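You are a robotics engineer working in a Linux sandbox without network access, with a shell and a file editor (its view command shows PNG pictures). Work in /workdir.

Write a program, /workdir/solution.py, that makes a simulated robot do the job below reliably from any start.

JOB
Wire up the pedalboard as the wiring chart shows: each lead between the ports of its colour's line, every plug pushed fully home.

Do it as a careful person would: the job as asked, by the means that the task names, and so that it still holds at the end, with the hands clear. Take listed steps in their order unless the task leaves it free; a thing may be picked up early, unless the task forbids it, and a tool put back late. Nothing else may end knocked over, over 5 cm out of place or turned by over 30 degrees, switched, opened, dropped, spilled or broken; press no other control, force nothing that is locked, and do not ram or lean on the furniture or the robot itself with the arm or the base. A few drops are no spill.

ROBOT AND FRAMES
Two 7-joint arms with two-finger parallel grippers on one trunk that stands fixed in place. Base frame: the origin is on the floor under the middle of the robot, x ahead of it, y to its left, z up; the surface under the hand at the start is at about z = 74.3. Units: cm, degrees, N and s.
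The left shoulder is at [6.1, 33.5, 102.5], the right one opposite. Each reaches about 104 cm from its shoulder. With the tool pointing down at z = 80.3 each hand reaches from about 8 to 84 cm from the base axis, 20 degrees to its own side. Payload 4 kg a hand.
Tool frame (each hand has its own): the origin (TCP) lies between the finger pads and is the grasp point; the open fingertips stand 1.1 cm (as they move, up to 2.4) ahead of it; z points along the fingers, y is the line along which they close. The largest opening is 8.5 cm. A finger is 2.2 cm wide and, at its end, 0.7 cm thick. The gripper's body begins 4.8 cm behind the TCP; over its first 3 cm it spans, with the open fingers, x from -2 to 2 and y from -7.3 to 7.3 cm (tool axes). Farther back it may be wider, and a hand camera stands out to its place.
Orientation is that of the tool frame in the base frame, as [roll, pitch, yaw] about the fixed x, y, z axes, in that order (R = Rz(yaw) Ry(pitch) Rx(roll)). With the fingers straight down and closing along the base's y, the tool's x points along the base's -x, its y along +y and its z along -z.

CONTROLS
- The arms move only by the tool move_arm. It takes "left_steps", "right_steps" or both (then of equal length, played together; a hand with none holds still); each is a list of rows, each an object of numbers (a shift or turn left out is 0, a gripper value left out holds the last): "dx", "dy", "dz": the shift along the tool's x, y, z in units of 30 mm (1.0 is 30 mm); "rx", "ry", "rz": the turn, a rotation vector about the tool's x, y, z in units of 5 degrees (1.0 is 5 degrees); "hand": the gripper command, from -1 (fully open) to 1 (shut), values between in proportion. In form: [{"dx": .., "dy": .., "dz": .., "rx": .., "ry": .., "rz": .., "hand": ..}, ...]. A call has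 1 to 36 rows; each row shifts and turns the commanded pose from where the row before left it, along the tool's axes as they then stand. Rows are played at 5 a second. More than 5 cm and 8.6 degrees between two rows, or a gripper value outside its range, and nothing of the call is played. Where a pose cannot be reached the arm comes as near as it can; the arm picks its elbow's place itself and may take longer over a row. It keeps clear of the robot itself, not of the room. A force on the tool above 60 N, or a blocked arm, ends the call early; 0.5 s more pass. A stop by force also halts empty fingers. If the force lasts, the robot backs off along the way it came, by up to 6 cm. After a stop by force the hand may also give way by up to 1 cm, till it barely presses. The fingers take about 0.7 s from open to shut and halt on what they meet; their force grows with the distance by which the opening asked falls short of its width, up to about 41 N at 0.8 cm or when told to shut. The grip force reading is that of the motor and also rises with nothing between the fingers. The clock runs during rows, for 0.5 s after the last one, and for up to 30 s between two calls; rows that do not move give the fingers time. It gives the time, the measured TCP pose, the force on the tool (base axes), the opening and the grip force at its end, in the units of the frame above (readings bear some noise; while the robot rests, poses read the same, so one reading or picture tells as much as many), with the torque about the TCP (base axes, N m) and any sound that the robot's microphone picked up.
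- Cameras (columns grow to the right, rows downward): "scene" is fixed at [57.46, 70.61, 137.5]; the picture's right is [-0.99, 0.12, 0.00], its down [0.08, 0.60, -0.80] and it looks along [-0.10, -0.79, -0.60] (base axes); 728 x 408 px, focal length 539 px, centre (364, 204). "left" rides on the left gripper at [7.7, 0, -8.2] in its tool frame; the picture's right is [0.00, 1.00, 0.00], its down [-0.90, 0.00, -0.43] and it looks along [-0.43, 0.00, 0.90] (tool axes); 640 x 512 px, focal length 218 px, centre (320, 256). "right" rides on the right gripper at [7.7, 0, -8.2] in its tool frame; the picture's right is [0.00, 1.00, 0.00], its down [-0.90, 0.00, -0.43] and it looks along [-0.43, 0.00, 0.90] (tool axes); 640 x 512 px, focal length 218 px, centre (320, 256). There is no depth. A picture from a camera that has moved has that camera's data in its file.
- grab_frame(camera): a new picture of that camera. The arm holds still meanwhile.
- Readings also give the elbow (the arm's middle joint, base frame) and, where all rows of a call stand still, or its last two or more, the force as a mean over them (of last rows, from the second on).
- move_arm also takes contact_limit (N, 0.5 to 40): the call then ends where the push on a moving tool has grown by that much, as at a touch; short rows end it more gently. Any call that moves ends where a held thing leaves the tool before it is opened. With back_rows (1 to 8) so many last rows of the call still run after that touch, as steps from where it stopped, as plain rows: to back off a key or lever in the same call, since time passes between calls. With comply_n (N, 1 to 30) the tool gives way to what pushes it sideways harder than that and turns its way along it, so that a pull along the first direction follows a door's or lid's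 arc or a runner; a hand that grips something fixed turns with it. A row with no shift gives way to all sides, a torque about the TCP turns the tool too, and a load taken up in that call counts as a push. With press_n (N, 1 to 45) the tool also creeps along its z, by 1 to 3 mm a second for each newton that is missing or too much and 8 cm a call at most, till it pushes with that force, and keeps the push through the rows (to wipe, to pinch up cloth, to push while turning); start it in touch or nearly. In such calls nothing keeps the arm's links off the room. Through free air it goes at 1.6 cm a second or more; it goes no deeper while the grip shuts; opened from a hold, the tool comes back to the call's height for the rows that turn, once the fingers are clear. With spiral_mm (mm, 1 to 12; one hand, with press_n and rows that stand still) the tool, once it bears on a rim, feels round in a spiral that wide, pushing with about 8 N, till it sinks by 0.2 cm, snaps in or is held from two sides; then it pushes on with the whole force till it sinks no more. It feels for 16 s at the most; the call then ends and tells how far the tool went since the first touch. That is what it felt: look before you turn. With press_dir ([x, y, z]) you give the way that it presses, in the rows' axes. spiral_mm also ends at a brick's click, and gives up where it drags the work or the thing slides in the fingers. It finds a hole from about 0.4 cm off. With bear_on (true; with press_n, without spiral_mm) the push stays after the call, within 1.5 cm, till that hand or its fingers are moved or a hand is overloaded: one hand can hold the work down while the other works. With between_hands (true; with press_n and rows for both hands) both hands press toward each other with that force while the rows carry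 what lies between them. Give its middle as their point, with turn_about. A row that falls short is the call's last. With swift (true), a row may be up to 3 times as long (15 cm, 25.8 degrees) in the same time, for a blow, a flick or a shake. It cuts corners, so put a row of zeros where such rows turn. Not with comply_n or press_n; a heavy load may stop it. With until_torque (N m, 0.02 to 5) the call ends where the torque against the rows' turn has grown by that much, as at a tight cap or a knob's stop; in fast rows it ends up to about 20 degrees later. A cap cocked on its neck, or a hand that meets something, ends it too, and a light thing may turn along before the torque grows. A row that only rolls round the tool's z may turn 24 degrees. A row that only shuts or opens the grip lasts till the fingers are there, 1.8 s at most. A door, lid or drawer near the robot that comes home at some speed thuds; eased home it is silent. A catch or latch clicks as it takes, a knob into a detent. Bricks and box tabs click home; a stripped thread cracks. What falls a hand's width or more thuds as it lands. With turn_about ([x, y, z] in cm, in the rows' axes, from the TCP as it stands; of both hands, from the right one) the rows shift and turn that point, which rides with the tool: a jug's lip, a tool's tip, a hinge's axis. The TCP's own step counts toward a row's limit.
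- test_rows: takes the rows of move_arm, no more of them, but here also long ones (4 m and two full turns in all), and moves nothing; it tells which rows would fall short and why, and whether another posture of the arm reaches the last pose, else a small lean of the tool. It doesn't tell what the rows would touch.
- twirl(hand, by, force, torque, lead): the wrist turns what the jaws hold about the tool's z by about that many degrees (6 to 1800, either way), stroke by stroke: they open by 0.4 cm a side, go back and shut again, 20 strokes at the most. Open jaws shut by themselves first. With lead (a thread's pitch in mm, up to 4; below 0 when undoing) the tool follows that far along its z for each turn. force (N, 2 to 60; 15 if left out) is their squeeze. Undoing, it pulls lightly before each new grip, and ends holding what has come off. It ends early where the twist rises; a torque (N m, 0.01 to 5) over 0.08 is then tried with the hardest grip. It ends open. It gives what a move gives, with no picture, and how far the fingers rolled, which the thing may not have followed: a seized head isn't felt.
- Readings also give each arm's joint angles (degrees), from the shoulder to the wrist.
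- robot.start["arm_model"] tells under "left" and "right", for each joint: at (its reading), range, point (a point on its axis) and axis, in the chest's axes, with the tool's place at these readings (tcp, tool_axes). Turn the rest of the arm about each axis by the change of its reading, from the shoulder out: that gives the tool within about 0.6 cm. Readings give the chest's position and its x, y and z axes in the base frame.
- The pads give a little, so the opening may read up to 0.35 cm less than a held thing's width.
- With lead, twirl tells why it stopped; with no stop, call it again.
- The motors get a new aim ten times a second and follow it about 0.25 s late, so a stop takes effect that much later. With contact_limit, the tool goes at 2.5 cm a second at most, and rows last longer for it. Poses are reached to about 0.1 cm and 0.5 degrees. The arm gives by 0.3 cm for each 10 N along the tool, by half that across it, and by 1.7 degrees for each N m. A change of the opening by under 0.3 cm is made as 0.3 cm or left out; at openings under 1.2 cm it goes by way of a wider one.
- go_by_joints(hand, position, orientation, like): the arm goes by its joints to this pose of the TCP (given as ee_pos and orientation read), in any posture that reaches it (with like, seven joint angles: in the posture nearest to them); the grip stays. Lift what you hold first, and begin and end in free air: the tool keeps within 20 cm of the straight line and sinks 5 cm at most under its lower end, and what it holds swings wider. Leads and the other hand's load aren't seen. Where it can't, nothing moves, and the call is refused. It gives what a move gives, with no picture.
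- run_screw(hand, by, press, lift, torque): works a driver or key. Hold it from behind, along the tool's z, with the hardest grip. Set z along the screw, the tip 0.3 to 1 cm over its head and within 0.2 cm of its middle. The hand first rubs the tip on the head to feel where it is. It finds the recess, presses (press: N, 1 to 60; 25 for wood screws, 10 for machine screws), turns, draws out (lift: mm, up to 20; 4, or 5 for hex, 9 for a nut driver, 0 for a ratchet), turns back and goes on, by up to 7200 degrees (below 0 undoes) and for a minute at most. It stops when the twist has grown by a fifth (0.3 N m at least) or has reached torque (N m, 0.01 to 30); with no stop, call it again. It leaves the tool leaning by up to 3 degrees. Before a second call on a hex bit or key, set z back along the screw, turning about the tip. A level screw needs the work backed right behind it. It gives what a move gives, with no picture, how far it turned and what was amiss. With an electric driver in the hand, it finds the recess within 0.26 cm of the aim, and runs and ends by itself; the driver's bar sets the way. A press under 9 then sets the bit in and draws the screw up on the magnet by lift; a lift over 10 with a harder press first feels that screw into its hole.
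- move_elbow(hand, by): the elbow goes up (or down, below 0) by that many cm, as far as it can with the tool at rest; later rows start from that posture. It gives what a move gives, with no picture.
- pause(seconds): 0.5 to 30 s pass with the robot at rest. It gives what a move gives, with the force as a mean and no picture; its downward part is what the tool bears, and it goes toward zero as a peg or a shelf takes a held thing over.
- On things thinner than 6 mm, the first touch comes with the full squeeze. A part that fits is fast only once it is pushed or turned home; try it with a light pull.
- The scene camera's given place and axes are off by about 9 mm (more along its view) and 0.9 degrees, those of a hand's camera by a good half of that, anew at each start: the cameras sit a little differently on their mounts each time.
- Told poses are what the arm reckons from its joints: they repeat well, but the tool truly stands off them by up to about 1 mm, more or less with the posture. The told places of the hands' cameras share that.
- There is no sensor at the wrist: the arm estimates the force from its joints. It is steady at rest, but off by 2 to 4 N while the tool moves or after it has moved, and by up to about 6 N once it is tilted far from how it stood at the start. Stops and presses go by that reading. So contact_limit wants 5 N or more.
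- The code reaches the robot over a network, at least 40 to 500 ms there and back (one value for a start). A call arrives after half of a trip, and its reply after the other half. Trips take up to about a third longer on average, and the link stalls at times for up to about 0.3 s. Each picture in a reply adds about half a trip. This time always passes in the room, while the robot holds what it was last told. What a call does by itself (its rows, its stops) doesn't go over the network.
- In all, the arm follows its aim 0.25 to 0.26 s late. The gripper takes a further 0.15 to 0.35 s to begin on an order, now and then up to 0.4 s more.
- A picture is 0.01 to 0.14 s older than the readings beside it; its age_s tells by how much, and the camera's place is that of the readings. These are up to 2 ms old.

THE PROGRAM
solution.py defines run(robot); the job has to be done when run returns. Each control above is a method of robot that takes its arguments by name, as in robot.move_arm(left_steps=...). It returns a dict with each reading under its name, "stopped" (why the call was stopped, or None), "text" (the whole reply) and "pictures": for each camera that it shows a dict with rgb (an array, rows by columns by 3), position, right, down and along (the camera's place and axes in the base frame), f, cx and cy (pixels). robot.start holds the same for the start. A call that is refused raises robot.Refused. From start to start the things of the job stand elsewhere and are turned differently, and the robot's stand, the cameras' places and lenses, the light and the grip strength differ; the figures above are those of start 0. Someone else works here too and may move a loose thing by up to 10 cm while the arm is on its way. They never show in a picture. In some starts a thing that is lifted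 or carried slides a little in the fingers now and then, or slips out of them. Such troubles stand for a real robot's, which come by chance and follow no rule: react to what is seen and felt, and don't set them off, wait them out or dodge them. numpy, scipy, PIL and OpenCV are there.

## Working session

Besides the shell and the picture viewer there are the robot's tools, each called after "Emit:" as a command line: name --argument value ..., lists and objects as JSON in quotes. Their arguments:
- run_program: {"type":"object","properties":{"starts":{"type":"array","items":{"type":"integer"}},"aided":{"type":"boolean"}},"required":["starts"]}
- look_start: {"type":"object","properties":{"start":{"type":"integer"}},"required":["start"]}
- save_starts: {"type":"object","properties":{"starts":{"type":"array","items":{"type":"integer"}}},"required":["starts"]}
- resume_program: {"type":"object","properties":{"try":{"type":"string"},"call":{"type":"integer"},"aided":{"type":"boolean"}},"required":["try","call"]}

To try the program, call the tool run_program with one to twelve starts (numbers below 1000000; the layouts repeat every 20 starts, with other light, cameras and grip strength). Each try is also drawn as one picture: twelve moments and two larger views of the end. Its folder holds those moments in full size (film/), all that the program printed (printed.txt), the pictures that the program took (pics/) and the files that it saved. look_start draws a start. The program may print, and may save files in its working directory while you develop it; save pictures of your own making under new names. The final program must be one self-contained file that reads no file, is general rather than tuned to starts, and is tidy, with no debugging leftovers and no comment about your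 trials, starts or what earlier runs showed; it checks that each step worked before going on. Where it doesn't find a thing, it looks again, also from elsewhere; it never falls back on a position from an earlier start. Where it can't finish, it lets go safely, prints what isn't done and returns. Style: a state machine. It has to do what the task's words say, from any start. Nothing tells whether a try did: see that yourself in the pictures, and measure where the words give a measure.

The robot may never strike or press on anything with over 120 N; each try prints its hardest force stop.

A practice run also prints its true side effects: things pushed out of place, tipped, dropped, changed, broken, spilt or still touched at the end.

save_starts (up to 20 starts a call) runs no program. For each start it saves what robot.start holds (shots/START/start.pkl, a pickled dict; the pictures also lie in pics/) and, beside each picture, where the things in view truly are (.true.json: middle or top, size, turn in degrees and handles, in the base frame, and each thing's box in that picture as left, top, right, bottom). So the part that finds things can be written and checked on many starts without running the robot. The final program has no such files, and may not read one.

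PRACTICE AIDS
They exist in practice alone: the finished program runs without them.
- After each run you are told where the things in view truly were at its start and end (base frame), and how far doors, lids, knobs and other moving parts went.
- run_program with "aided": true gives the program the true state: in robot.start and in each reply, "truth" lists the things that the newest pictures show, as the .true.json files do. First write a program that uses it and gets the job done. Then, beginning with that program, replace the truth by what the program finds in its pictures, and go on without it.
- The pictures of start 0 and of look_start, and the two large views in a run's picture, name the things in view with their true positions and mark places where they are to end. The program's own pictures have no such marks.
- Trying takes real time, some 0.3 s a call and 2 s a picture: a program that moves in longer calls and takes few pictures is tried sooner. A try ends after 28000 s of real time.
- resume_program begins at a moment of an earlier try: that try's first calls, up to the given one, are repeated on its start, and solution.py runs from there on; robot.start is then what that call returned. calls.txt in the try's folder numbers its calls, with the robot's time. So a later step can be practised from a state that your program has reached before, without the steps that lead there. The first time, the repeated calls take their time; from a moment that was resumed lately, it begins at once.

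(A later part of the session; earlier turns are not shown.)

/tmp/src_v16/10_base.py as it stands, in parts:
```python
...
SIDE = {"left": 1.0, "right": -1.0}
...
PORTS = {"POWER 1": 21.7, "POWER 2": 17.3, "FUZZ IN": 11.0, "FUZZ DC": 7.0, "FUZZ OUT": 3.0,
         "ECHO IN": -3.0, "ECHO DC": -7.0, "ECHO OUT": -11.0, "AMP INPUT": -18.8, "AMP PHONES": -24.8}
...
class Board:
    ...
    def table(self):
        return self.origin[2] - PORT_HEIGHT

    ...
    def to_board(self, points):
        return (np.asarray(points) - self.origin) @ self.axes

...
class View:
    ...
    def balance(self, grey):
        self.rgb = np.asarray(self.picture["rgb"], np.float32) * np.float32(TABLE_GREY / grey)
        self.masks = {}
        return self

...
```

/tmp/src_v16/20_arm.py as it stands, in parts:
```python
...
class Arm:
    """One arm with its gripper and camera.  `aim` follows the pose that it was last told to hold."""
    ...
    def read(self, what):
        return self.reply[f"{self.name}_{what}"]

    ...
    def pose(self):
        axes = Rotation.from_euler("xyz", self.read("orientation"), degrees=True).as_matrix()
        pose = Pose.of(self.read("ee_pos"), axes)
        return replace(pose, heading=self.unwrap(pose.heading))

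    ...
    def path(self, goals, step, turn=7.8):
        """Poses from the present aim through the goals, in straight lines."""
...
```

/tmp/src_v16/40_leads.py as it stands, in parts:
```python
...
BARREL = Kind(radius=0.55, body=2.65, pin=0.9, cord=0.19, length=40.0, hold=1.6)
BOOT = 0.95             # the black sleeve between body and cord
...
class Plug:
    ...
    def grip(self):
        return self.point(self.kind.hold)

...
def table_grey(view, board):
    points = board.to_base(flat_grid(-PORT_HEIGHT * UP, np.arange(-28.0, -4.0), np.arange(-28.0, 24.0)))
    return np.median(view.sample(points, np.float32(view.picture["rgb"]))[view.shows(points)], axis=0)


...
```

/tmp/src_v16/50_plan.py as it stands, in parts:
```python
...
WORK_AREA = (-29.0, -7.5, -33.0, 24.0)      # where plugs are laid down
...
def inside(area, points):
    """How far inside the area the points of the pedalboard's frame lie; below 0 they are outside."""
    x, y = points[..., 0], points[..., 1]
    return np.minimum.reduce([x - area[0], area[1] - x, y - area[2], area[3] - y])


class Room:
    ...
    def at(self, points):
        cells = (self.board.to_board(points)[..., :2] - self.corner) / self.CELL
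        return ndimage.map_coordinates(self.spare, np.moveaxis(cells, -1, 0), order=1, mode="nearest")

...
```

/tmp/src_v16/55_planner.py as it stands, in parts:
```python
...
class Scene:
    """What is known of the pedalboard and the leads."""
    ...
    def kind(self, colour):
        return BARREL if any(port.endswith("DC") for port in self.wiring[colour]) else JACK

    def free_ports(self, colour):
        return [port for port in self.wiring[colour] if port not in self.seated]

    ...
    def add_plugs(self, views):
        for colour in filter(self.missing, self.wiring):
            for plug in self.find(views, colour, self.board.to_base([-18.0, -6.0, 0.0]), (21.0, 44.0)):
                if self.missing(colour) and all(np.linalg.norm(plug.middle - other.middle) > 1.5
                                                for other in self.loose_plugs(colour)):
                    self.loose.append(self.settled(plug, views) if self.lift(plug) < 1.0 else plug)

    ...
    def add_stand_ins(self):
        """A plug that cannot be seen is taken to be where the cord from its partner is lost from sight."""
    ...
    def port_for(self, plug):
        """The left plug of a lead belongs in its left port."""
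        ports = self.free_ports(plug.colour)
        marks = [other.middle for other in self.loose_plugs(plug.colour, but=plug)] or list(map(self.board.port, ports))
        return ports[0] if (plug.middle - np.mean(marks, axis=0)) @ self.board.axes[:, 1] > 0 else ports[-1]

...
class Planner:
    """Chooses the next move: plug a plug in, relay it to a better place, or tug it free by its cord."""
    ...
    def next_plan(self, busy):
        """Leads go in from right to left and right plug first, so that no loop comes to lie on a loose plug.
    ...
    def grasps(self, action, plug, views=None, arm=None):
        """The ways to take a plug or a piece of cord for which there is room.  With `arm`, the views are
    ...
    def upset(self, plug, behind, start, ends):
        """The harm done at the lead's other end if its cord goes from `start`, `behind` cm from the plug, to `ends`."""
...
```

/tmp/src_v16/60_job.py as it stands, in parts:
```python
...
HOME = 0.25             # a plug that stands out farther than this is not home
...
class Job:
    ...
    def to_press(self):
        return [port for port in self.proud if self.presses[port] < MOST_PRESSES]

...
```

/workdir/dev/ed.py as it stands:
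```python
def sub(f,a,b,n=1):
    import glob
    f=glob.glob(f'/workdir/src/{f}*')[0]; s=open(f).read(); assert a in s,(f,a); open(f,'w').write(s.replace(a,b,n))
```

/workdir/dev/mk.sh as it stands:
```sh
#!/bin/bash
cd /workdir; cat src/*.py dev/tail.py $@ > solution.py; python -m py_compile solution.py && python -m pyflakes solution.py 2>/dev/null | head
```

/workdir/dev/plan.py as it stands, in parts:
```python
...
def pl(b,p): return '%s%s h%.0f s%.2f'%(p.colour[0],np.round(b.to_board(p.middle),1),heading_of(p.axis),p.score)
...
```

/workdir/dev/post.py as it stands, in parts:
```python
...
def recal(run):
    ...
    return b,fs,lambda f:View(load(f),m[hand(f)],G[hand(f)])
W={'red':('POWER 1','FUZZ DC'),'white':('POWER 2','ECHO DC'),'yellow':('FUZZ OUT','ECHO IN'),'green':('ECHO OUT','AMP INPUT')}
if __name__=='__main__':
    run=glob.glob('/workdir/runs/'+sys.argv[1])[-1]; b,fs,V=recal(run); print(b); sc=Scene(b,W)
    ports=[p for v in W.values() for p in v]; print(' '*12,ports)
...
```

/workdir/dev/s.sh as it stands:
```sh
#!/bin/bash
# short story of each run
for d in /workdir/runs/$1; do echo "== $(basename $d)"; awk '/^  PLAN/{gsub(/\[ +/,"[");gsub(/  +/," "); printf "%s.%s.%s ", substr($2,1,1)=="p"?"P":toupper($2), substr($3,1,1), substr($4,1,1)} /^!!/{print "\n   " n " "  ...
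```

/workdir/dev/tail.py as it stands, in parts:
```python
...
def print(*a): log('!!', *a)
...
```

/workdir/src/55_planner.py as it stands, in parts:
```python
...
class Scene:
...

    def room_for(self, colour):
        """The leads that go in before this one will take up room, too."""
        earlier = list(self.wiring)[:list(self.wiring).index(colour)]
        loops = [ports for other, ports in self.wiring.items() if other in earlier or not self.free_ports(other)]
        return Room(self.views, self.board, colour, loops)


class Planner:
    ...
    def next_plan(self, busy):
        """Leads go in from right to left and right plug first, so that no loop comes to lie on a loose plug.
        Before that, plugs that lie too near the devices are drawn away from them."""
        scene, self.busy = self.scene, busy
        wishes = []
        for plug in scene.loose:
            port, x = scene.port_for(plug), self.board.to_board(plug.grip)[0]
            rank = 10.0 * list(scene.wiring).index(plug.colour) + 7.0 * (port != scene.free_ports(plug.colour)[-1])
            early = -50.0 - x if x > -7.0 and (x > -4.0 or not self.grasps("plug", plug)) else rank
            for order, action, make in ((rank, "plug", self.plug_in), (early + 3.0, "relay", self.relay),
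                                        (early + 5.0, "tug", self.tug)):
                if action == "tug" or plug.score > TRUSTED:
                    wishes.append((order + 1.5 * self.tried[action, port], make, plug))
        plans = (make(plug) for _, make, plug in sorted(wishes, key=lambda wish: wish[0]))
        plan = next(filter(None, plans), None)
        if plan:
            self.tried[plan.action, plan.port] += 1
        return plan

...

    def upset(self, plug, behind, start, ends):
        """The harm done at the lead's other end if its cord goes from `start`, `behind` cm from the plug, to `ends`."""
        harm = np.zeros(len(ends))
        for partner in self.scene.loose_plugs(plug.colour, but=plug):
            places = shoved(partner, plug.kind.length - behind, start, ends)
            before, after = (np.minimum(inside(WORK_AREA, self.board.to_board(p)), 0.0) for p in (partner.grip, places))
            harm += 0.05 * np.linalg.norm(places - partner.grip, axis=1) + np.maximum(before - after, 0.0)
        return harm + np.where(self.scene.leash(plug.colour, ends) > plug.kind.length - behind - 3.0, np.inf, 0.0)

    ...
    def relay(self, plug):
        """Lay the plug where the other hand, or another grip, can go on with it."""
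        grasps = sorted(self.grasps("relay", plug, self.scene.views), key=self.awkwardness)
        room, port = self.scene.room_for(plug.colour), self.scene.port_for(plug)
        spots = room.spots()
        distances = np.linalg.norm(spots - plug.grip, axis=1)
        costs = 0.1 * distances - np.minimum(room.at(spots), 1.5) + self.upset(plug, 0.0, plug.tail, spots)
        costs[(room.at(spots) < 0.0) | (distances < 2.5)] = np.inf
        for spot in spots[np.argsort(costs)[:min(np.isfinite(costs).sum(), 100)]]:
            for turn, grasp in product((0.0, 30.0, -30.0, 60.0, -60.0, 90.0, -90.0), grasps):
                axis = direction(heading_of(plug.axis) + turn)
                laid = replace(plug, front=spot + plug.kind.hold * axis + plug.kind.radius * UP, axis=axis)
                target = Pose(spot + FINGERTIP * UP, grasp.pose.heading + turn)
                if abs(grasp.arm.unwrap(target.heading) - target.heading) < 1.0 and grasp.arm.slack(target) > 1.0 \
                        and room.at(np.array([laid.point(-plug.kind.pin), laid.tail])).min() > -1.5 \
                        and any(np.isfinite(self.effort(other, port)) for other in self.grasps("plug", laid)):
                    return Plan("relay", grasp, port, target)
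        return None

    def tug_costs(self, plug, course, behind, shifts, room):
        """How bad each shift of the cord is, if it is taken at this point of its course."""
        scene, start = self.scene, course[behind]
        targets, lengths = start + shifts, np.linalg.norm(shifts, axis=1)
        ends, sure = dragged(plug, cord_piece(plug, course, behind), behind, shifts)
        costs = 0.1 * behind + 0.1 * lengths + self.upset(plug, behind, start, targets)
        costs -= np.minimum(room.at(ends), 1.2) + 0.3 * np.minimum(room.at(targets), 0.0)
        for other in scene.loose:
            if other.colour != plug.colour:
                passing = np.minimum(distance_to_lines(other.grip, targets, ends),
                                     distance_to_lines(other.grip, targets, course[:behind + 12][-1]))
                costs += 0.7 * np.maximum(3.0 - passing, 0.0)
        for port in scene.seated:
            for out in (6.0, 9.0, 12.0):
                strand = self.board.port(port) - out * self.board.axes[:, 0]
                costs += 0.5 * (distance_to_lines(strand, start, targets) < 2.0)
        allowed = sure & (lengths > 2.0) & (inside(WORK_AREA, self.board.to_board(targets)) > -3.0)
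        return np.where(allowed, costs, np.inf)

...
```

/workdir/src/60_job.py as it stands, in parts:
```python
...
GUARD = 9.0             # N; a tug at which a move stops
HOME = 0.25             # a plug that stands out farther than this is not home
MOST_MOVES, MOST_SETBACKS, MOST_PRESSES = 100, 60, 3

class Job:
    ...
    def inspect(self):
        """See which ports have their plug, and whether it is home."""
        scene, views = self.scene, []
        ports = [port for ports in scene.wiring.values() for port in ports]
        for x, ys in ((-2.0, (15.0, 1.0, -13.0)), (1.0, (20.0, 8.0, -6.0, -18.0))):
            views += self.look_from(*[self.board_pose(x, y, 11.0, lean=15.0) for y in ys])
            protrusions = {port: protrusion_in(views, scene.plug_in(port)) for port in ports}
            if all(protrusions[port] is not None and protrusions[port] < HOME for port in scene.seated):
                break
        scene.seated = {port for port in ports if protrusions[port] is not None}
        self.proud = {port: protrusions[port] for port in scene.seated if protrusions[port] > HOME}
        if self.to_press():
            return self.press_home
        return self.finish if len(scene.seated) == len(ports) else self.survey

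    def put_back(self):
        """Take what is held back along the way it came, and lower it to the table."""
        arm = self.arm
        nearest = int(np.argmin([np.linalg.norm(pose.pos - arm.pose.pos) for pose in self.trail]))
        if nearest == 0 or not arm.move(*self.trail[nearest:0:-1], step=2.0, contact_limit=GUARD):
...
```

```bash
cd /workdir; python - <<'E'
exec(open('/workdir/dev/ed.py').read())
sub('60','''HOME = 0.25             # a plug that stands out farther than this is not home
''','''HOME = 0.18             # a plug that stands out farther than this is not home
DOUBT = 0.08            # one that seems to stand out farther than this is pressed once, to be sure
''')
sub('60','''            if all(protrusions[port] is not None and protrusions[port] < HOME for port in scene.seated):
                break
        scene.seated = {port for port in ports if protrusions[port] is not None}
        self.proud = {port: protrusions[port] for port in scene.seated if protrusions[port] > HOME}
        if self.to_press():
            return self.press_home
        return self.finish if len(scene.seated) == len(ports) else self.survey
''','''            seated = {port for port in ports if protrusions[port] is not None}
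            self.proud = {port: protrusions[port] for port in ports
                          if port in seated and protrusions[port] > (HOME if self.presses[port] else DOUBT)}
            if seated >= scene.seated and not self.proud:
                break
        scene.seated = seated
        if self.to_press():
            return self.press_home
        return self.finish if len(seated) == len(ports) else self.survey
''')
sub('55','''    def room_for(self, colour):
''','''    def will_cover(self, colour, plug):
        """Whether this lead's loop, which is about half an ellipse, is yet to fall on or round another lead's plug.
        Only thin cords count; thick ones stand clear of the table."""
        kind, (left, right) = self.kind(colour), (PORTS[port] for port in self.wiring[colour])
        if kind is not BARREL or colour == plug.colour or not self.free_ports(colour):
            return False
        half = (left - right) / 2.0
        depth = np.sqrt(max(2.0 * (kind.length / np.pi) ** 2 - half ** 2, 0.0))
        x, y, _ = self.board.to_board(plug.grip)
        return np.hypot(min(x + kind.body + BOOT, 0.0) / (depth + 2.0), (y - right - half) / (half + 2.0)) < 1.0

    def room_for(self, colour):
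''')
sub('55','''        """Leads go in from right to left and right plug first, so that no loop comes to lie on a loose plug.
        Before that, plugs that lie too near the devices are drawn away from them."""
        scene, self.busy = self.scene, busy
        wishes = []
        for plug in scene.loose:
            port, x = scene.port_for(plug), self.board.to_board(plug.grip)[0]
            rank = 10.0 * list(scene.wiring).index(plug.colour) + 7.0 * (port != scene.free_ports(plug.colour)[-1])
            early = -50.0 - x if x > -7.0 and (x > -4.0 or not self.grasps("plug", plug)) else rank
            for order, action, make in ((rank, "plug", self.plug_in), (early + 3.0, "relay", self.relay),
                                        (early + 5.0, "tug", self.tug)):
''','''        """Leads go in from right to left and right plug first, so that few loops come to lie on a loose plug.
        A plug that one would cover is moved away just before; one too near the devices, first of all."""
        scene, self.busy = self.scene, busy
        turns = {colour: 10.0 * k for k, colour in enumerate(scene.wiring)}
        wishes = []
        for plug in scene.loose:
            port, x = scene.port_for(plug), self.board.to_board(plug.grip)[0]
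            rank = turns[plug.colour] + 7.0 * (port != scene.free_ports(plug.colour)[-1])
            early = min([rank] + [turn - 5.0 for colour, turn in turns.items() if scene.will_cover(colour, plug)
                                  and turn < turns[plug.colour]])
            if x > -7.0 and (x > -4.0 or not self.grasps("plug", plug)):
                early = -50.0 - x
            for order, action, make in ((rank, "plug", self.plug_in), (early + 3.0, "relay", self.relay),
                                        (early + 5.5, "tug", self.tug)):
''')
sub('55','''    def upset(self, plug, behind, start, ends):''','''    def upset(self, plug, behind, start, ends, room):''')
sub('55','''            before, after = (np.minimum(inside(WORK_AREA, self.board.to_board(p)), 0.0) for p in (partner.grip, places))
''','''            before, after = (np.minimum(room.at(points), 0.0) for points in (partner.grip[None], places))
''')
sub('55','self.upset(plug, 0.0, plug.tail, spots)','self.upset(plug, 0.0, plug.tail, spots, room)')
sub('55','self.upset(plug, behind, start, targets)','self.upset(plug, behind, start, targets, room)')
E
cat > dev/plan2.py <<'E'
# plan2.py RUN pic-number seated...: planner on a run without logs
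from post import *
from plan import R,pl
run=glob.glob('/workdir/runs/'+sys.argv[1])[-1]; b,fs,V=recal(run)
order=['AMP INPUT','ECHO OUT','ECHO IN','FUZZ OUT','ECHO DC','POWER 2','FUZZ DC']
num=[int(os.path.basename(f).split('_')[0]) for f in fs]
for a in sys.argv[2:]:
    n,k=map(int,a.split(':')); i=num.index(n); j=min((i-1,i+1),key=lambda j:abs(num[j]-n))
    sc=Scene(b,W); sc.seated=set(order[:k]); sc.views=[v.balance(table_grey(v,b)) for v in (V(fs[i]),V(fs[j]))]; sc.add_plugs(sc.views); sc.add_stand_ins()
    arms=[Arm(R,n) for n in SIDE]; p=Planner(sc,arms).next_plan(arms[0])
    print(n,' | '.join(pl(b,q) for q in sc.loose))
    print('   ',p and (p.action,p.grasp.arm.name,pl(b,p.grasp.plug),p.grasp.pose.roll,p.port,p.target and (b.to_board(p.target.pos),round(p.target.heading))))
E
cd dev; python plan2.py '029*20100' 41:0 68:0 227:4 255:5; python plan2.py '029*27247' 42:0 70:0 230:4 255:4 278:5; python plan2.py '029*22142' 238:4 288:5
```

```text
41 g[-14.3  20.4  -3.8] h91 s0.86 | g[-13.3 -18.1  -3.8] h-87 s0.82 | y[-22.5 -23.1  -3.8] h-82 s0.90 | w[-4.4 14.  -4. ] h92 s1.00 | w[ -3.3 -30.7  -4. ] h-87 s0.95 | r[-11.4  12.9  -4. ] h92 s0.85 | r[ -9.7 -31.5  -4. ] h-86 s0.80 | y[-27.4  17.7  -4.2] h91 s0.00
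    ('relay', 'right', 'w[ -3.3 -30.7  -4. ] h-87 s0.95', np.float64(20.0), 'ECHO DC', (array([-14.  , -25.5 ,  -2.11]), -87))
68 g[-14.3  20.3  -3.8] h91 s0.86 | g[-13.3 -18.1  -3.8] h-88 s0.83 | y[-27.8  15.1  -3.8] h98 s0.96 | y[-22.5 -23.   -3.8] h-81 s0.88 | w[-14.1 -27.9  -4. ] h-104 s0.99 | w[-4.3 14.9 -4. ] h96 s0.98 | r[-11.4  12.9  -4. ] h91 s0.83 | r[ -9.7 -31.5  -4. ] h-86 s0.79
    ('relay', 'left', 'w[-4.3 14.9 -4. ] h96 s0.98', np.float64(-12.0), 'POWER 2', (array([-9.5 , 18.  , -2.11]), 96))
227 w[-13.3 -25.7  -4. ] h-102 s0.99 | w[-9.5 18.5 -4. ] h96 s0.96 | r[ -9.7 -31.4  -4. ] h-86 s0.85 | r[-11.3  12.9  -4. ] h93 s0.83
    ('relay', 'left', 'r[-11.3  12.9  -4. ] h93 s0.83', 0.0, 'POWER 1', (array([-21.5 ,   9.  ,  -2.11]), 93))
255 w[-8.5 17.3 -4. ] h77 s0.98 | r[ -9.7 -31.5  -4. ] h-86 s0.78 | r[-11.4  12.9  -4. ] h87 s0.77
    ('plug', 'left', 'w[-8.5 17.3 -4. ] h77 s0.98', 0.0, 'POWER 2', None)
42 g[-16.   12.3  -3.8] h106 s0.91 | g[-11.8 -26.   -3.8] h-85 s0.82 | y[-25.2  18.5  -3.8] h95 s0.96 | y[-21.4 -19.8  -3.8] h-84 s0.90 | w[-10.5 -19.6  -4. ] h-107 s1.00 | w[-14.8  23.6  -4. ] h104 s0.99 | r[-6.4 13.7 -4. ] h96 s0.85 | r[ -2.5 -30.5  -4. ] h-84 s0.77
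    ('tug', 'right', 'r[ -3.9 -12.8  -4.3] h-81 s0.00', np.float64(8.0), 'FUZZ DC', (array([-10.22,  -8.82,  -1.95]), -81))
70 g[-11.8 -26.   -3.8] h-88 s0.91 | g[-16.   12.3  -3.8] h106 s0.90 | y[-25.2  18.5  -3.8] h95 s0.97 | y[-21.3 -19.8  -3.8] h-83 s0.93 | w[-10.5 -19.6  -4. ] h-107 s1.00 | w[-14.8  23.6  -4. ] h104 s0.98 | r[ -4.3 -25.5  -4. ] h-63 s0.87 | r[-5.8 17.4 -4. ] h79 s0.85
    ('relay', 'right', 'r[ -4.3 -25.5  -4. ] h-63 s0.87', np.float64(20.0), 'FUZZ DC', (array([ -9.5 , -31.5 ,  -2.11]), -63))
230 w[-14.8  23.7  -4. ] h103 s0.94 | w[-10.4 -19.6  -4. ] h-105 s0.87 | r[ -9.7 -31.9  -4. ] h-72 s0.84 | r[-6.8 12.1 -4. ] h87 s0.81
    ('relay', 'left', 'r[-6.8 12.1 -4. ] h87 s0.81', 0.0, 'POWER 1', (array([-21.5 ,   9.  ,  -2.11]), 87))
255 w[-16.5 -22.6  -4. ] h-107 s1.00 | w[-14.4  21.1  -4. ] h105 s0.97 | r[-7.1 11.7 -4. ] h75 s0.84 | r[ -9.8 -31.9  -4. ] h-75 s0.81
    ('relay', 'left', 'r[-7.1 11.7 -4. ] h75 s0.84', 0.0, 'POWER 1', (array([-21.5 ,   9.  ,  -2.11]), 75))
278 w[-13.9  20.   -4. ] h105 s0.97 | r[-9.5 10.5 -4. ] h50 s0.85 | r[ -9.8 -31.8  -4. ] h-80 s0.82
    ('relay', 'left', 'r[-9.5 10.5 -4. ] h50 s0.85', 0.0, 'POWER 1', (array([-21.5 ,   9.  ,  -2.11]), 50))
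238 w[-7.  15.3 -4. ] h70 s1.00 | w[-10.1 -28.   -4. ] h-107 s0.99 | r[-16.3  15.6  -4. ] h92 s0.83 | r[-14.7 -28.8  -4. ] h-88 s0.83
    ('relay', 'right', 'w[-10.1 -28.   -4. ] h-107 s0.99', 0.0, 'ECHO DC', (array([-11.  , -25.5 ,  -2.11]), -107))
288 w[-7.4 16.4 -4. ] h43 s1.00 | r[-14.7 -28.8  -4. ] h-88 s0.84 | r[-16.3  15.6  -4. ] h91 s0.83
    ('plug', 'left', 'w[-7.4 16.4 -4. ] h43 s1.00', 0.0, 'POWER 2', None)
numpy/_core/fromnumeric.py:3860: RuntimeWarning: Mean of empty slice.
  return _methods._mean(a, axis=axis, dtype=dtype,
numpy/_core/_methods.py:136: RuntimeWarning: invalid value encountered in divide
  ret = um.true_divide(
/workdir/src/10_base.py:193: RuntimeWarning: invalid value encountered in cast
  around = cv2.medianBlur(np.uint8(100.0 * (mask + 1.0)), 45) / 100.0 - 1.0
numpy/_core/fromnumeric.py:3860: RuntimeWarning: Mean of empty slice.
  return _methods._mean(a, axis=axis, dtype=dtype,
numpy/_core/_methods.py:136: RuntimeWarning: invalid value encountered in divide
  ret = um.true_divide(
/workdir/src/10_base.py:193: RuntimeWarning: invalid value encountered in cast
  around = cv2.medianBlur(np.uint8(100.0 * (mask + 1.0)), 45) / 100.0 - 1.0
```

```bash
cd /workdir; dev/mk.sh; awk 'length>120' src/*.py
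```

```text
(no output)
```

Emit:
run_program --starts '[20100,27247,8017,8000,8007]' --aided true

```text
start 20100: the program ran to its end; ended at 626 s after 299 calls; force stops 0; side effects: none; picture: runs/030_start20100/film.png
truly, at the start (base frame, cm): yellow patch lead middle [29.4, -5.0, 74.3]; yellow plug middle [26.8, 15.2, 74.6], turned 15.0 degrees; yellow plug middle [32.4, -25.2, 74.6], turned 28.0 degrees; green patch lead middle [40.8, 0.1, 74.3]; green plug middle [40.4, 20.5, 74.6], turned 12.0 degrees; green plug middle [41.5, -20.2, 74.6], turned 8.0 degrees; red power lead middle [44.0, -10.3, 74.3]; red plug middle [43.3, 12.1, 74.6], turned 74.0 degrees; red plug middle [45.1, -32.6, 74.6], turned 13.0 degrees; white power lead middle [50.7, -9.3, 74.3]; white plug middle [50.3, 13.1, 74.6], turned 15.0 degrees; white plug middle [51.5, -31.6, 74.6], turned 9.0 degrees
truly, at the end (base frame, cm): yellow patch lead middle [42.7, -0.2, 76.7]; yellow plug middle [54.1, 2.0, 78.5], turned 104.0 degrees; yellow plug middle [54.1, -4.0, 78.5], turned 46.0 degrees; green patch lead middle [42.6, -15.4, 76.8]; green plug middle [54.1, -12.0, 78.5], turned -90.0 degrees; green plug middle [54.1, -19.8, 78.5], turned -89.0 degrees; red power lead middle [42.3, 13.8, 76.0]; red plug middle [53.6, 20.7, 78.5], turned 90.0 degrees; red plug middle [53.6, 6.0, 78.5], turned -74.0 degrees; white power lead middle [43.5, 4.6, 76.0]; white plug middle [53.6, 16.3, 78.5], turned -91.0 degrees; white plug middle [53.6, -8.0, 78.5], turned -88.0 degrees; blue duster middle [48.4, -63.1, 76.4], its own corners [[52.3, -61.2, 74.4], [45.9, -53.4, 74.4], [54.6, -62.8, 76.7], [44.6, -74.9, 74.4]], 22% lying open; polish bottle middle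 [42.0, -83.4, 79.4], turned -90.0 degrees; cleaner bottle middle [33.5, -83.4, 79.4], turned -90.0 degrees; fret oil bottle middle [50.5, -83.4, 79.4], turned -90.0 degrees
seated 8 moves 12 setbacks 0 t 625.8

start 27247: the program ran to its end; ended at 734 s after 331 calls; force stops 0; side effects: none; picture: runs/030_start27247/film.png
truly, at the start (base frame, cm): yellow patch lead middle [41.3, -6.6, 74.3]; yellow plug middle [39.4, 13.7, 74.6], turned 13.0 degrees; yellow plug middle [43.5, -26.9, 74.6], turned 26.0 degrees; green patch lead middle [51.8, -12.7, 74.3]; green plug middle [48.5, 7.4, 74.6], turned 20.0 degrees; green plug middle [53.0, -33.1, 74.6], turned 7.0 degrees; red power lead middle [60.1, -14.4, 74.3]; red plug middle [58.3, 7.9, 74.6], turned -175.0 degrees; red plug middle [62.3, -36.6, 74.6], turned 7.0 degrees; white power lead middle [54.6, -4.0, 74.3]; white plug middle [49.9, 17.7, 74.6], turned 32.0 degrees; white plug middle [54.2, -25.6, 74.6], turned 7.0 degrees; blue duster middle [58.4, -68.1, 76.4], its own corners [[62.3, -66.2, 74.4], [55.9, -58.4, 74.4], [64.6, -67.8, 76.7], [54.6, -79.9, 74.4]], 22% lying open
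truly, at the end (base frame, cm): yellow patch lead middle [52.7, -5.3, 76.7]; yellow plug middle [64.1, -3.0, 78.5], turned 119.0 degrees; yellow plug middle [64.1, -9.0, 78.5], turned -88.0 degrees; green patch lead middle [52.6, -20.3, 76.7]; green plug middle [64.1, -17.0, 78.5], turned -92.0 degrees; green plug middle [64.1, -24.8, 78.5], turned -80.0 degrees; red power lead middle [52.2, 7.9, 76.1]; red plug middle [63.6, 15.7, 78.5], turned 91.0 degrees; red plug middle [63.6, 1.0, 78.4], turned 14.0 degrees; white power lead middle [53.4, -0.5, 76.1]; white plug middle [63.6, 11.3, 78.5], turned 140.0 degrees; white plug middle [63.6, -13.0, 78.5], turned -22.0 degrees; blue duster middle [58.4, -68.1, 76.4], its own corners [[62.3, -66.2, 74.4], [55.9, -58.4, 74.4], [64.6, -67.8, 76.7], [54.6, -79.9, 74.4]], 22% lying open; cleaner bottle middle [43.5, -88.4, 79.4], turned -90.0 degrees; polish bottle middle [52.0, -88.4, 79.4], turned -90.0 degrees
seated 8 moves 14 setbacks 1 t 733.7

start 8017: the program ran to its end; ended at 543 s after 267 calls; force stops 0; side effects: none; picture: runs/030_start8017/film.png
truly, at the start (base frame, cm): yellow patch lead middle [42.6, -9.0, 74.3]; yellow plug middle [43.8, 11.4, 74.6], turned 5.0 degrees; yellow plug middle [41.8, -29.4, 74.6], turned 18.0 degrees; green patch lead middle [56.8, -8.1, 74.5]; green plug middle [57.0, 12.3, 74.6], turned 179.0 degrees; green plug middle [55.7, -28.4, 74.6], turned 14.0 degrees; red power lead middle [57.5, -10.6, 74.3]; red plug middle [65.4, 10.2, 74.6], turned 9.0 degrees; red plug middle [51.2, -32.0, 74.6], turned -18.0 degrees; white power lead middle [61.0, 0.0, 74.3]; white plug middle [62.0, 22.1, 74.6], turned 9.0 degrees; white plug middle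 [61.0, -22.2, 74.6], turned 9.0 degrees
truly, at the end (base frame, cm): yellow patch lead middle [57.8, 0.3, 76.4]; yellow plug middle [69.1, 2.0, 78.5], turned 113.0 degrees; yellow plug middle [69.1, -4.0, 78.5], turned -50.0 degrees; green patch lead middle [61.4, -10.0, 78.2]; green plug middle [69.1, -12.0, 78.5], turned 90.0 degrees; green plug middle [69.1, -19.7, 78.5], turned -89.0 degrees; red power lead middle [62.0, 6.7, 78.2]; red plug middle [68.6, 20.7, 78.5], turned -87.0 degrees; red plug middle [68.6, 6.0, 78.5], turned -90.0 degrees; white power lead middle [59.6, 2.4, 76.7]; white plug middle [68.6, 16.3, 78.5], turned -109.0 degrees; white plug middle [68.6, -8.0, 78.5], turned 124.0 degrees; blue duster middle [63.4, -63.1, 76.4], its own corners [[67.3, -61.2, 74.4], [60.9, -53.4, 74.4], [69.6, -62.8, 76.7], [59.6, -74.9, 74.4]], 22% lying open; cleaner bottle middle [48.5, -83.4, 79.4], turned -90.0 degrees; polish bottle middle [57.0, -83.4, 79.4], turned -90.0 degrees
seated 8 moves 10 setbacks 0 t 542.8

start 8000: the program ran to its end; ended at 597 s after 303 calls; force stops 0; side effects: none; picture: runs/030_start8000/film.png
truly, at the start (base frame, cm): yellow patch lead middle [29.4, -5.0, 74.3]; yellow plug middle [26.8, 15.2, 74.6], turned 15.0 degrees; yellow plug middle [32.4, -25.2, 74.6], turned 28.0 degrees; green patch lead middle [40.8, 0.1, 74.3]; green plug middle [40.4, 20.5, 74.6], turned 12.0 degrees; green plug middle [41.5, -20.2, 74.6], turned 8.0 degrees; red power lead middle [44.0, -10.3, 74.3]; red plug middle [43.3, 12.1, 74.6], turned 74.0 degrees; red plug middle [45.1, -32.6, 74.6], turned 13.0 degrees; white power lead middle [50.7, -9.3, 74.3]; white plug middle [50.3, 13.1, 74.6],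 turned 15.0 degrees; white plug middle [51.5, -31.6, 74.6], turned 9.0 degrees; wiring chart middle [86.3, 0.8, 91.1], turned -104.0 degrees
truly, at the end (base frame, cm): yellow patch lead middle [42.7, -0.2, 76.7]; yellow plug middle [54.1, 2.0, 78.5], turned 95.0 degrees; yellow plug middle [54.1, -4.0, 78.5], turned 78.0 degrees; green patch lead middle [42.6, -15.4, 76.6]; green plug middle [54.1, -12.0, 78.5], turned 160.0 degrees; green plug middle [54.1, -19.8, 78.5], turned -89.0 degrees; red power lead middle [42.2, 13.9, 76.2]; red plug middle [53.6, 20.7, 78.5], turned 90.0 degrees; red plug middle [53.6, 6.0, 78.5], turned 74.0 degrees; white power lead middle [43.4, 4.6, 76.0]; white plug middle [53.6, 16.3, 78.5], turned 136.0 degrees; white plug middle [53.6, -8.0, 78.5], turned 6.0 degrees; blue duster middle [48.4, -63.1, 76.4], its own corners [[52.3, -61.2, 74.4], [45.9, -53.4, 74.4], [54.6, -62.8, 76.7], [44.6, -74.9, 74.4]], 22% lying open; polish bottle middle [42.0, -83.4, 79.4], turned -90.0 degrees; cleaner bottle middle [33.5, -83.4, 79.4], turned -90.0 degrees; fret oil bottle middle [50.5, -83.4, 79.4], turned -90.0 degrees
seated 8 moves 12 setbacks 0 t 597.1

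start 8007: the program ran to its end; ended at 656 s after 349 calls; force stops 0; side effects: none; picture: runs/030_start8007/film.png
truly, at the start (base frame, cm): yellow patch lead middle [41.3, -6.6, 74.3]; yellow plug middle [39.4, 13.7, 74.6], turned 13.0 degrees; yellow plug middle [43.5, -26.9, 74.6], turned 26.0 degrees; green patch lead middle [51.8, -12.7, 74.3]; green plug middle [48.5, 7.4, 74.6], turned 20.0 degrees; green plug middle [53.0, -33.1, 74.6], turned 7.0 degrees; red power lead middle [60.1, -14.4, 74.3]; red plug middle [58.3, 7.9, 74.6], turned -175.0 degrees; red plug middle [62.3, -36.6, 74.6], turned 7.0 degrees; white power lead middle [54.6, -4.0, 74.3]; white plug middle [49.9, 17.7, 74.6], turned 32.0 degrees; white plug middle [54.2, -25.6, 74.6], turned 7.0 degrees
truly, at the end (base frame, cm): yellow patch lead middle [52.8, -4.6, 76.5]; yellow plug middle [64.1, -3.0, 78.5], turned -132.0 degrees; yellow plug middle [64.1, -9.0, 78.5], turned 62.0 degrees; green patch lead middle [55.5, -15.9, 77.1]; green plug middle [64.1, -17.0, 78.5], turned 91.0 degrees; green plug middle [64.1, -24.8, 78.5], turned 72.0 degrees; red power lead middle [57.2, 1.3, 77.4]; red plug middle [63.6, 15.7, 78.5], turned -89.0 degrees; red plug middle [63.6, 1.0, 78.5], turned 90.0 degrees; white power lead middle [54.0, -1.9, 76.2]; white plug middle [63.5, 11.3, 78.5], turned 86.0 degrees; white plug middle [63.6, -13.0, 78.5], turned 101.0 degrees; blue duster middle [58.4, -68.1, 76.4], its own corners [[62.3, -66.2, 74.4], [55.9, -58.4, 74.4], [64.6, -67.8, 76.7], [54.6, -79.9, 74.4]], 22% lying open; polish bottle middle [52.0, -88.4, 79.4], turned -90.0 degrees
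seated 8 moves 14 setbacks 0 t 655.6
```

```bash
cd /workdir; dev/s.sh '030*'; cat dev/sv.py; python dev/sv.py '030*8007'; cp /tmp/m0.png /tmp/m1.png; python dev/sv.py '030*8017'
```

```text
== 030_start20100
RELAY.r.w RELAY.r.w TUG.r.g P.r.g P.l.g P.r.y P.l.y RELAY.l.r P.r.w P.r.w P.r.r P.l.r 
   299 !! Done: every plug is home in its port.

     SEATS {'-0.08, '-0.06, '-0.08, '-0.04, '-0.07, '-0.02, '0.03, '-0.02}
== 030_start27247
TUG.r.r RELAY.r.r P.r.g 
   77 !! Setback in aim: the green lead cannot be taken as it lies
RELAY.r.g P.r.g P.r.g P.r.y P.l.y RELAY.l.r TUG.r.w P.r.w P.l.w P.r.r P.l.r 
   331 !! Done: every plug is home in its port.

     SEATS {'-0.07, '-0.04, '-0.04, '-0.04, '-0.06, '-0.02, '-0.0, '0.04}
== 030_start8000
RELAY.r.w RELAY.l.w TUG.l.g P.r.g P.l.g P.r.y P.l.y RELAY.l.r P.r.w P.r.w P.r.r P.l.r 
   303 !! Done: every plug is home in its port.

     SEATS {'-0.03, '-0.05, '-0.06, '-0.06, '-0.0, '0.02, '0.02, '-0.0}
== 030_start8007
TUG.r.r RELAY.r.r P.r.g P.r.g P.r.y P.l.y RELAY.l.r TUG.r.w P.r.w P.l.w P.l.r TUG.l.r TUG.l.r P.l.r 
   349 !! Done: every plug is home in its port.

     SEATS {'-0.09, '-0.09, '-0.04, '-0.02, '-0.08, '-0.04, '-0.02, '-0.02}
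== 030_start8017
RELAY.l.r P.r.g P.r.g P.r.y spiral(120) P.l.y RELAY.r.w P.r.w P.l.w P.r.r P.l.r 
   267 !! Done: every plug is home in its port.

     SEATS {'-0.1, '-0.13, '-0.06, '-0.06, '-0.1, '-0.08, '-0.07, '-0.04}
exec(open('/workdir/dev/lib.py').read())
# sv.py RUN [from] [to]: one ortho picture per survey, with the plan that followed
import re
P=pics(sys.argv[1]); d=sorted(glob.glob('/workdir/runs/'+sys.argv[1]))[-1]; lo,hi=[int(a) for a in (sys.argv[2:]+['0','9999'][len(sys.argv)-2:])[:2]]
L=open(d+'/log.txt').read().split('\n'); plan={}; last=0
for l in L:
    if l.startswith('    pic'): last=int(l.split()[1])
    if l.startswith('  PLAN'): w=l.split(); plan[last]=w[1]+' '+w[2][0]+' '+w[3][0]
ims=[]
for i,e in enumerate(P[:-1]):
    if e['tag']=='survey' and P[i-1]['tag']!='survey' and lo<=e['call']<=hi:
        f=min(P[i:i+2],key=lambda e:e['board'].to_board(e['pose'].pos)[0])
        k=min([c for c in plan if c>=e['call']],default=None)
        ims.append(label(ortho(f,0.22,y=(33,-42)),'%d %s'%(e['call'],plan.get(k,''))))
sheet(ims,4 if len(ims)<25 else 5,'/tmp/m0.png')
```

View /tmp/m1.png

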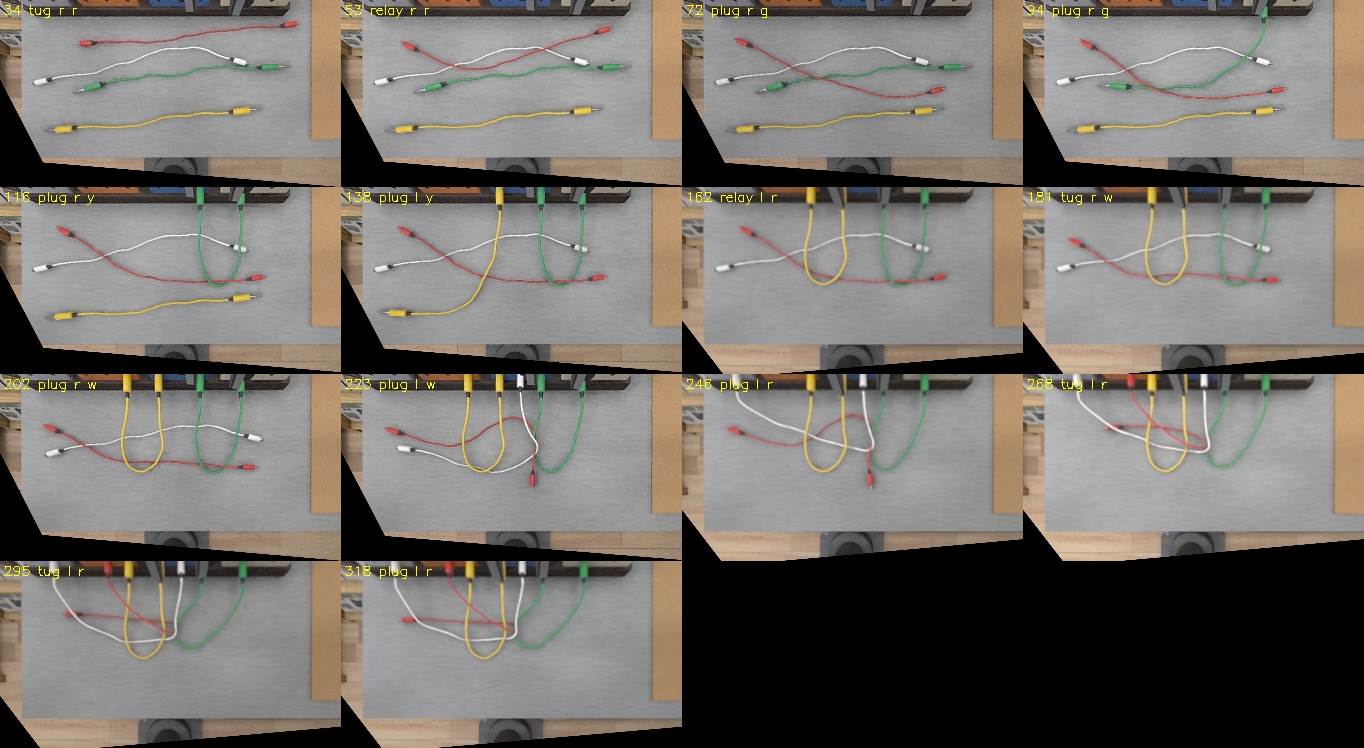

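View /tmp/m0.png

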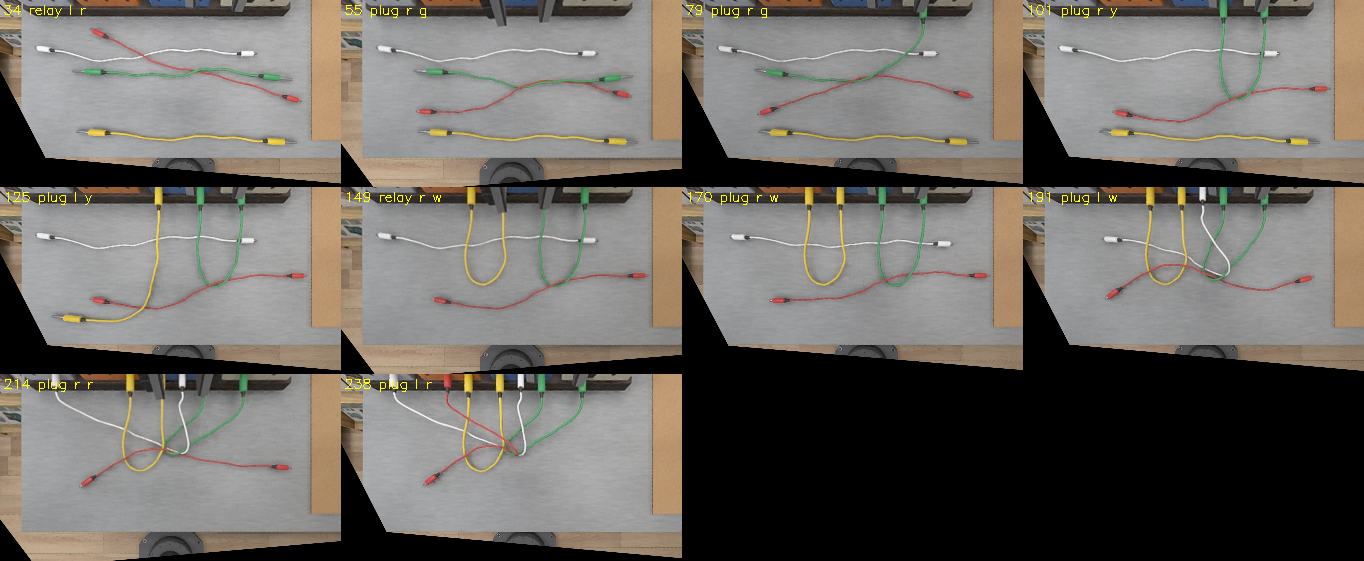

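```bash
cd /workdir; cat dev/c.sh; dev/c.sh '030*8017' 226 262 130; dev/c.sh '030*8007' 324 345 130; python - <<'E'
from PIL import Image
import glob
ims=[]
for r in ('030_start8017','030_start8007'):
    fs=sorted(glob.glob(f'/workdir/runs/{r}/pics/*.png'))
    ims+=[Image.open(f).crop((0,0,640,330)) for f in fs[-3:]]
W=Image.new('RGB',(640*3,330*2))
for i,im in enumerate(ims): W.paste(im,((i%3)*640,(i//3)*330))
W.save('/tmp/m0.png')
E
```

```text
#!/bin/bash
# c.sh RUN FROM TO : calls
awk -v a=$2 -v b=$3 '/^    [0-9]+ /{n=$1} /^    pic/{n=$2} n>=a&&n<=b&&!/^STATE|^    pic/' /workdir/runs/$1/log.txt | tr -s ' ' | sed 's/stopped in row \([0-9]*\) .*hand): /STOP\1 /; s/the force on the tool changed.*//' | cut -c1-${4:-170}
 226 r 1 t443 [-17.4 -28.5 -2.03] h-94 l0 r-0 F [ 1.3 -1. 2.7] gap 1.15 
 SIGHT -0.019999999999998685
 228 r 2 {'cont': 9.0} t445 [-17.47 -28.47 1.51] h-95 l0 r0 F [1.7 0.6 0.4] gap 1.15 
 229 r 36 {'cont': 9.0} t470 [-5.99 6.51 7.65] h0 l-0 r15 F [ 0.5 -0.8 0.5] gap 1.15 
 230 r 5 {'cont': 9.0} t474 [-3.96 6.48 1.83] h0 l-0 r15 F [ 0.2 -0.6 1.8] gap 1.15 
 SIGHT -0.09999999999999876
 232 r 1 t474 [-2.95 6.43 1.94] h0 l-0 r15 F [-0.8 0.2 -0.4] gap 1.15 
 233 r 22 {'cont': 24.0} t479 [-1.45 6.54 1.82] h0 l-0 r14 F [-0.6 2. -0.2] gap 1.15 snap STOP21 
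 234 r 1 t480 [-1.45 6.54 1.82] h0 l-0 r14 F [-0.3 2.2 -0.2] gap 1.15 
 235 r 1 t481 [-1.4 6.58 1.77] h0 l-0 r14 F [ 0. 1.7 -0.1] gap 1.81 
 236 r 3 t483 [-1.37 5.58 5.63] h0 l-0 r14 F [2.1 0.5 0. ] gap 1.81 
 237 r 8 t485 [-7.77 0.04 19.96] h-5 l0 r0 F [0.5 1. 1.3] gap 2.39 
 239 r 7 t487 [-13.01 -11.96 19.98] h-5 l-0 r0 F [0.2 1.7 0.8] gap 2.39 
 loose r[-20.04 13.04 -3.95] h126 p0 s0.96
 241 r 4 t489 [-21.81 -11.94 25.73] h-5 l0 r0 F [ 1.7 -0.6 0.9] gap 2.39 
 242 r go_by_joints {'hand': 'right', 'posi': [40.0, -55.0, 104.3], 'orie': [180.0, 0.0, 120.0], 'like': [40.0, 18.0, -10.0, 90.0,
 PLAN plug left r[-20.04 13.04 -3.95] h126 p0 s0.96 heading 126 roll 0 gap 2.2 -> POWER 1 None
 243 l 14 t495 [-18.91 19.04 4.83] h126 l-0 r0 F [-1.1 -1.6 1. ] gap 2.39 
 245 l 6 t496 [-26.22 13.88 4.87] h125 l-0 r0 F [-0.9 -0.5 -0.7] gap 2.39 
 aimed plug left r[-20.14 13.11 -3.95] h127 p0 s1.00 heading 127 roll 0 gap 2.2 -> POWER 1 None
 247 l 3 t498 [-20.05 12.87 4.82] h126 l0 r0 F [-1. 0.2 -0.5] gap 2.08 
 248 l 11 {'cont': 6.0} t501 [-20.02 12.89 -1.55] h126 l0 r-0 F [-1.3 -1.2 0.5] gap 2.08 
 249 l 13 {'cont': 5.0} t503 [-20.06 12.92 -2.02] h126 l0 r0 F [-1.2 1.4 1.2] gap 2.08 STOP8 
 250 l 1 t505 [-20.04 12.91 -2. ] h126 l0 r0 F [-0.7 0.1 0.3] gap 1.15 
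 SIGHT 0.02000000000000135
 252 l 2 {'cont': 9.0} t507 [-20.08 12.85 1.43] h126 l0 r0 F [-1.8 -0.5 -1.2] gap 1.15 
 253 l 27 {'cont': 9.0} t521 [-3.93 21.61 1.91] h0 l-0 r-0 F [-2.8 -1.8 0.6] gap 1.15 
 SIGHT 1.3322676295501878e-15
 255 l 1 t522 [-2.99 21.6 1.93] h0 l-0 r-0 F [-1.8 -2. -1. ] gap 1.15 
 256 l 22 {'cont': 24.0} t526 [-1.36 21.64 1.83] h-0 l1 r0 F [-3.4 -0.6 -0.7] gap 1.15 snap STOP20 
 257 l 1 t527 [-1.37 21.65 1.82] h0 l1 r-0 F [-1.3 -0.7 -2.1] gap 1.15 
 258 l 1 t529 [-1.31 21.66 1.97] h0 l2 r0 F [-0.6 -0.7 0.1] gap 1.89 
 259 l 3 t530 [-1.44 21.62 5.91] h0 l2 r0 F [-0.6 -0.6 -1. ] gap 1.91 
 loose r[-20.04 13.04 -3.95] h126 p0 s0.96
 260 l 6 t532 [-2.02 15.02 11.21] h0 l16 r-0 F [-1.3 0. 0.7] gap 2.39 
 262 l 7 t534 [-2.04 1.02 10.94] h0 l15 r-0 F [-1.2 -0.6 1. ] gap 2.39 
 loose r[-9.91 17.94 -3.95] h93 p0 s0.85
 PLAN plug left r[-9.91 17.94 -3.95] h93 p0 s0.85 heading 93 roll 0 gap 1.7 -> POWER 1 None
 325 l 15 t615 [-5.61 22.4 4.78] h93 l0 r-0 F [-1. -2.2 -0.4] gap 2.37 
 327 l 6 t617 [-14.68 21.95 4.76] h93 l0 r-0 F [-1. -1.5 -0.9] gap 2.37 
 aimed plug left r[-9.99 18.12 -3.95] h91 p0 s0.94 heading 91 roll 0 gap 2.2 -> POWER 1 None
 329 l 3 t618 [-9.99 17.82 4.8 ] h92 l-0 r-0 F [-1.2 -1.8 -0.2] gap 2.37 
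 330 l 11 {'cont': 6.0} t622 [-10.02 17.8 -1.6 ] h92 l-0 r-0 F [-1.1 -1.6 -0.1] gap 2.37 
 331 l 13 {'cont': 5.0} t624 [-10.02 17.77 -2.09] h92 l-0 r-0 F [-1. -1.6 0.7] gap 1.89 STOP10 
 332 l 1 t626 [-10.01 17.77 -2.06] h92 l-0 r-0 F [-0.2 -1.4 0.8] gap 1.15 
 SIGHT 0.02000000000000135
 334 l 2 {'cont': 9.0} t628 [-10.02 17.86 1.46] h92 l-0 r-0 F [-1.6 -1.5 -1.5] gap 1.15 
 335 l 19 {'cont': 9.0} t634 [-4.07 21.75 1.84] h0 l-0 r-0 F [ 0.2 -1.5 -0.7] gap 1.15 
 SIGHT -0.11999999999999877
 337 l 1 t635 [-3.11 21.79 1.8 ] h-0 l-0 r0 F [-1. -0.3 -1. ] gap 1.15 
 338 l 22 {'cont': 24.0} t640 [-1.59 21.7 1.86] h-0 l-0 r0 F [-3. -1.6 -0.8] gap 1.15 snap STOP20 
 339 l 1 t640 [-1.59 21.7 1.86] h-0 l-0 r0 F [-2.6 -1.8 -1. ] gap 1.15 
 340 l 1 t642 [-1.59 21.7 1.86] h-0 l-0 r0 F [-2.2 -1.6 -1. ] gap 1.89 
 341 l 3 t643 [-1.59 21.64 5.81] h-0 l-0 r0 F [-1.4 -0.9 -0.5] gap 1.89 
 loose r[-9.91 17.94 -3.95] h93 p0 s0.85
 342 l 6 t644 [-2.03 15. 10.96] h-0 l15 r-0 F [-1.9 -2. -0.6] gap 2.39 
 344 l 7 t647 [-1.97 0.97 10.94] h-0 l15 r-0 F [-0.6 -1.9 1.3] gap 2.39 
```

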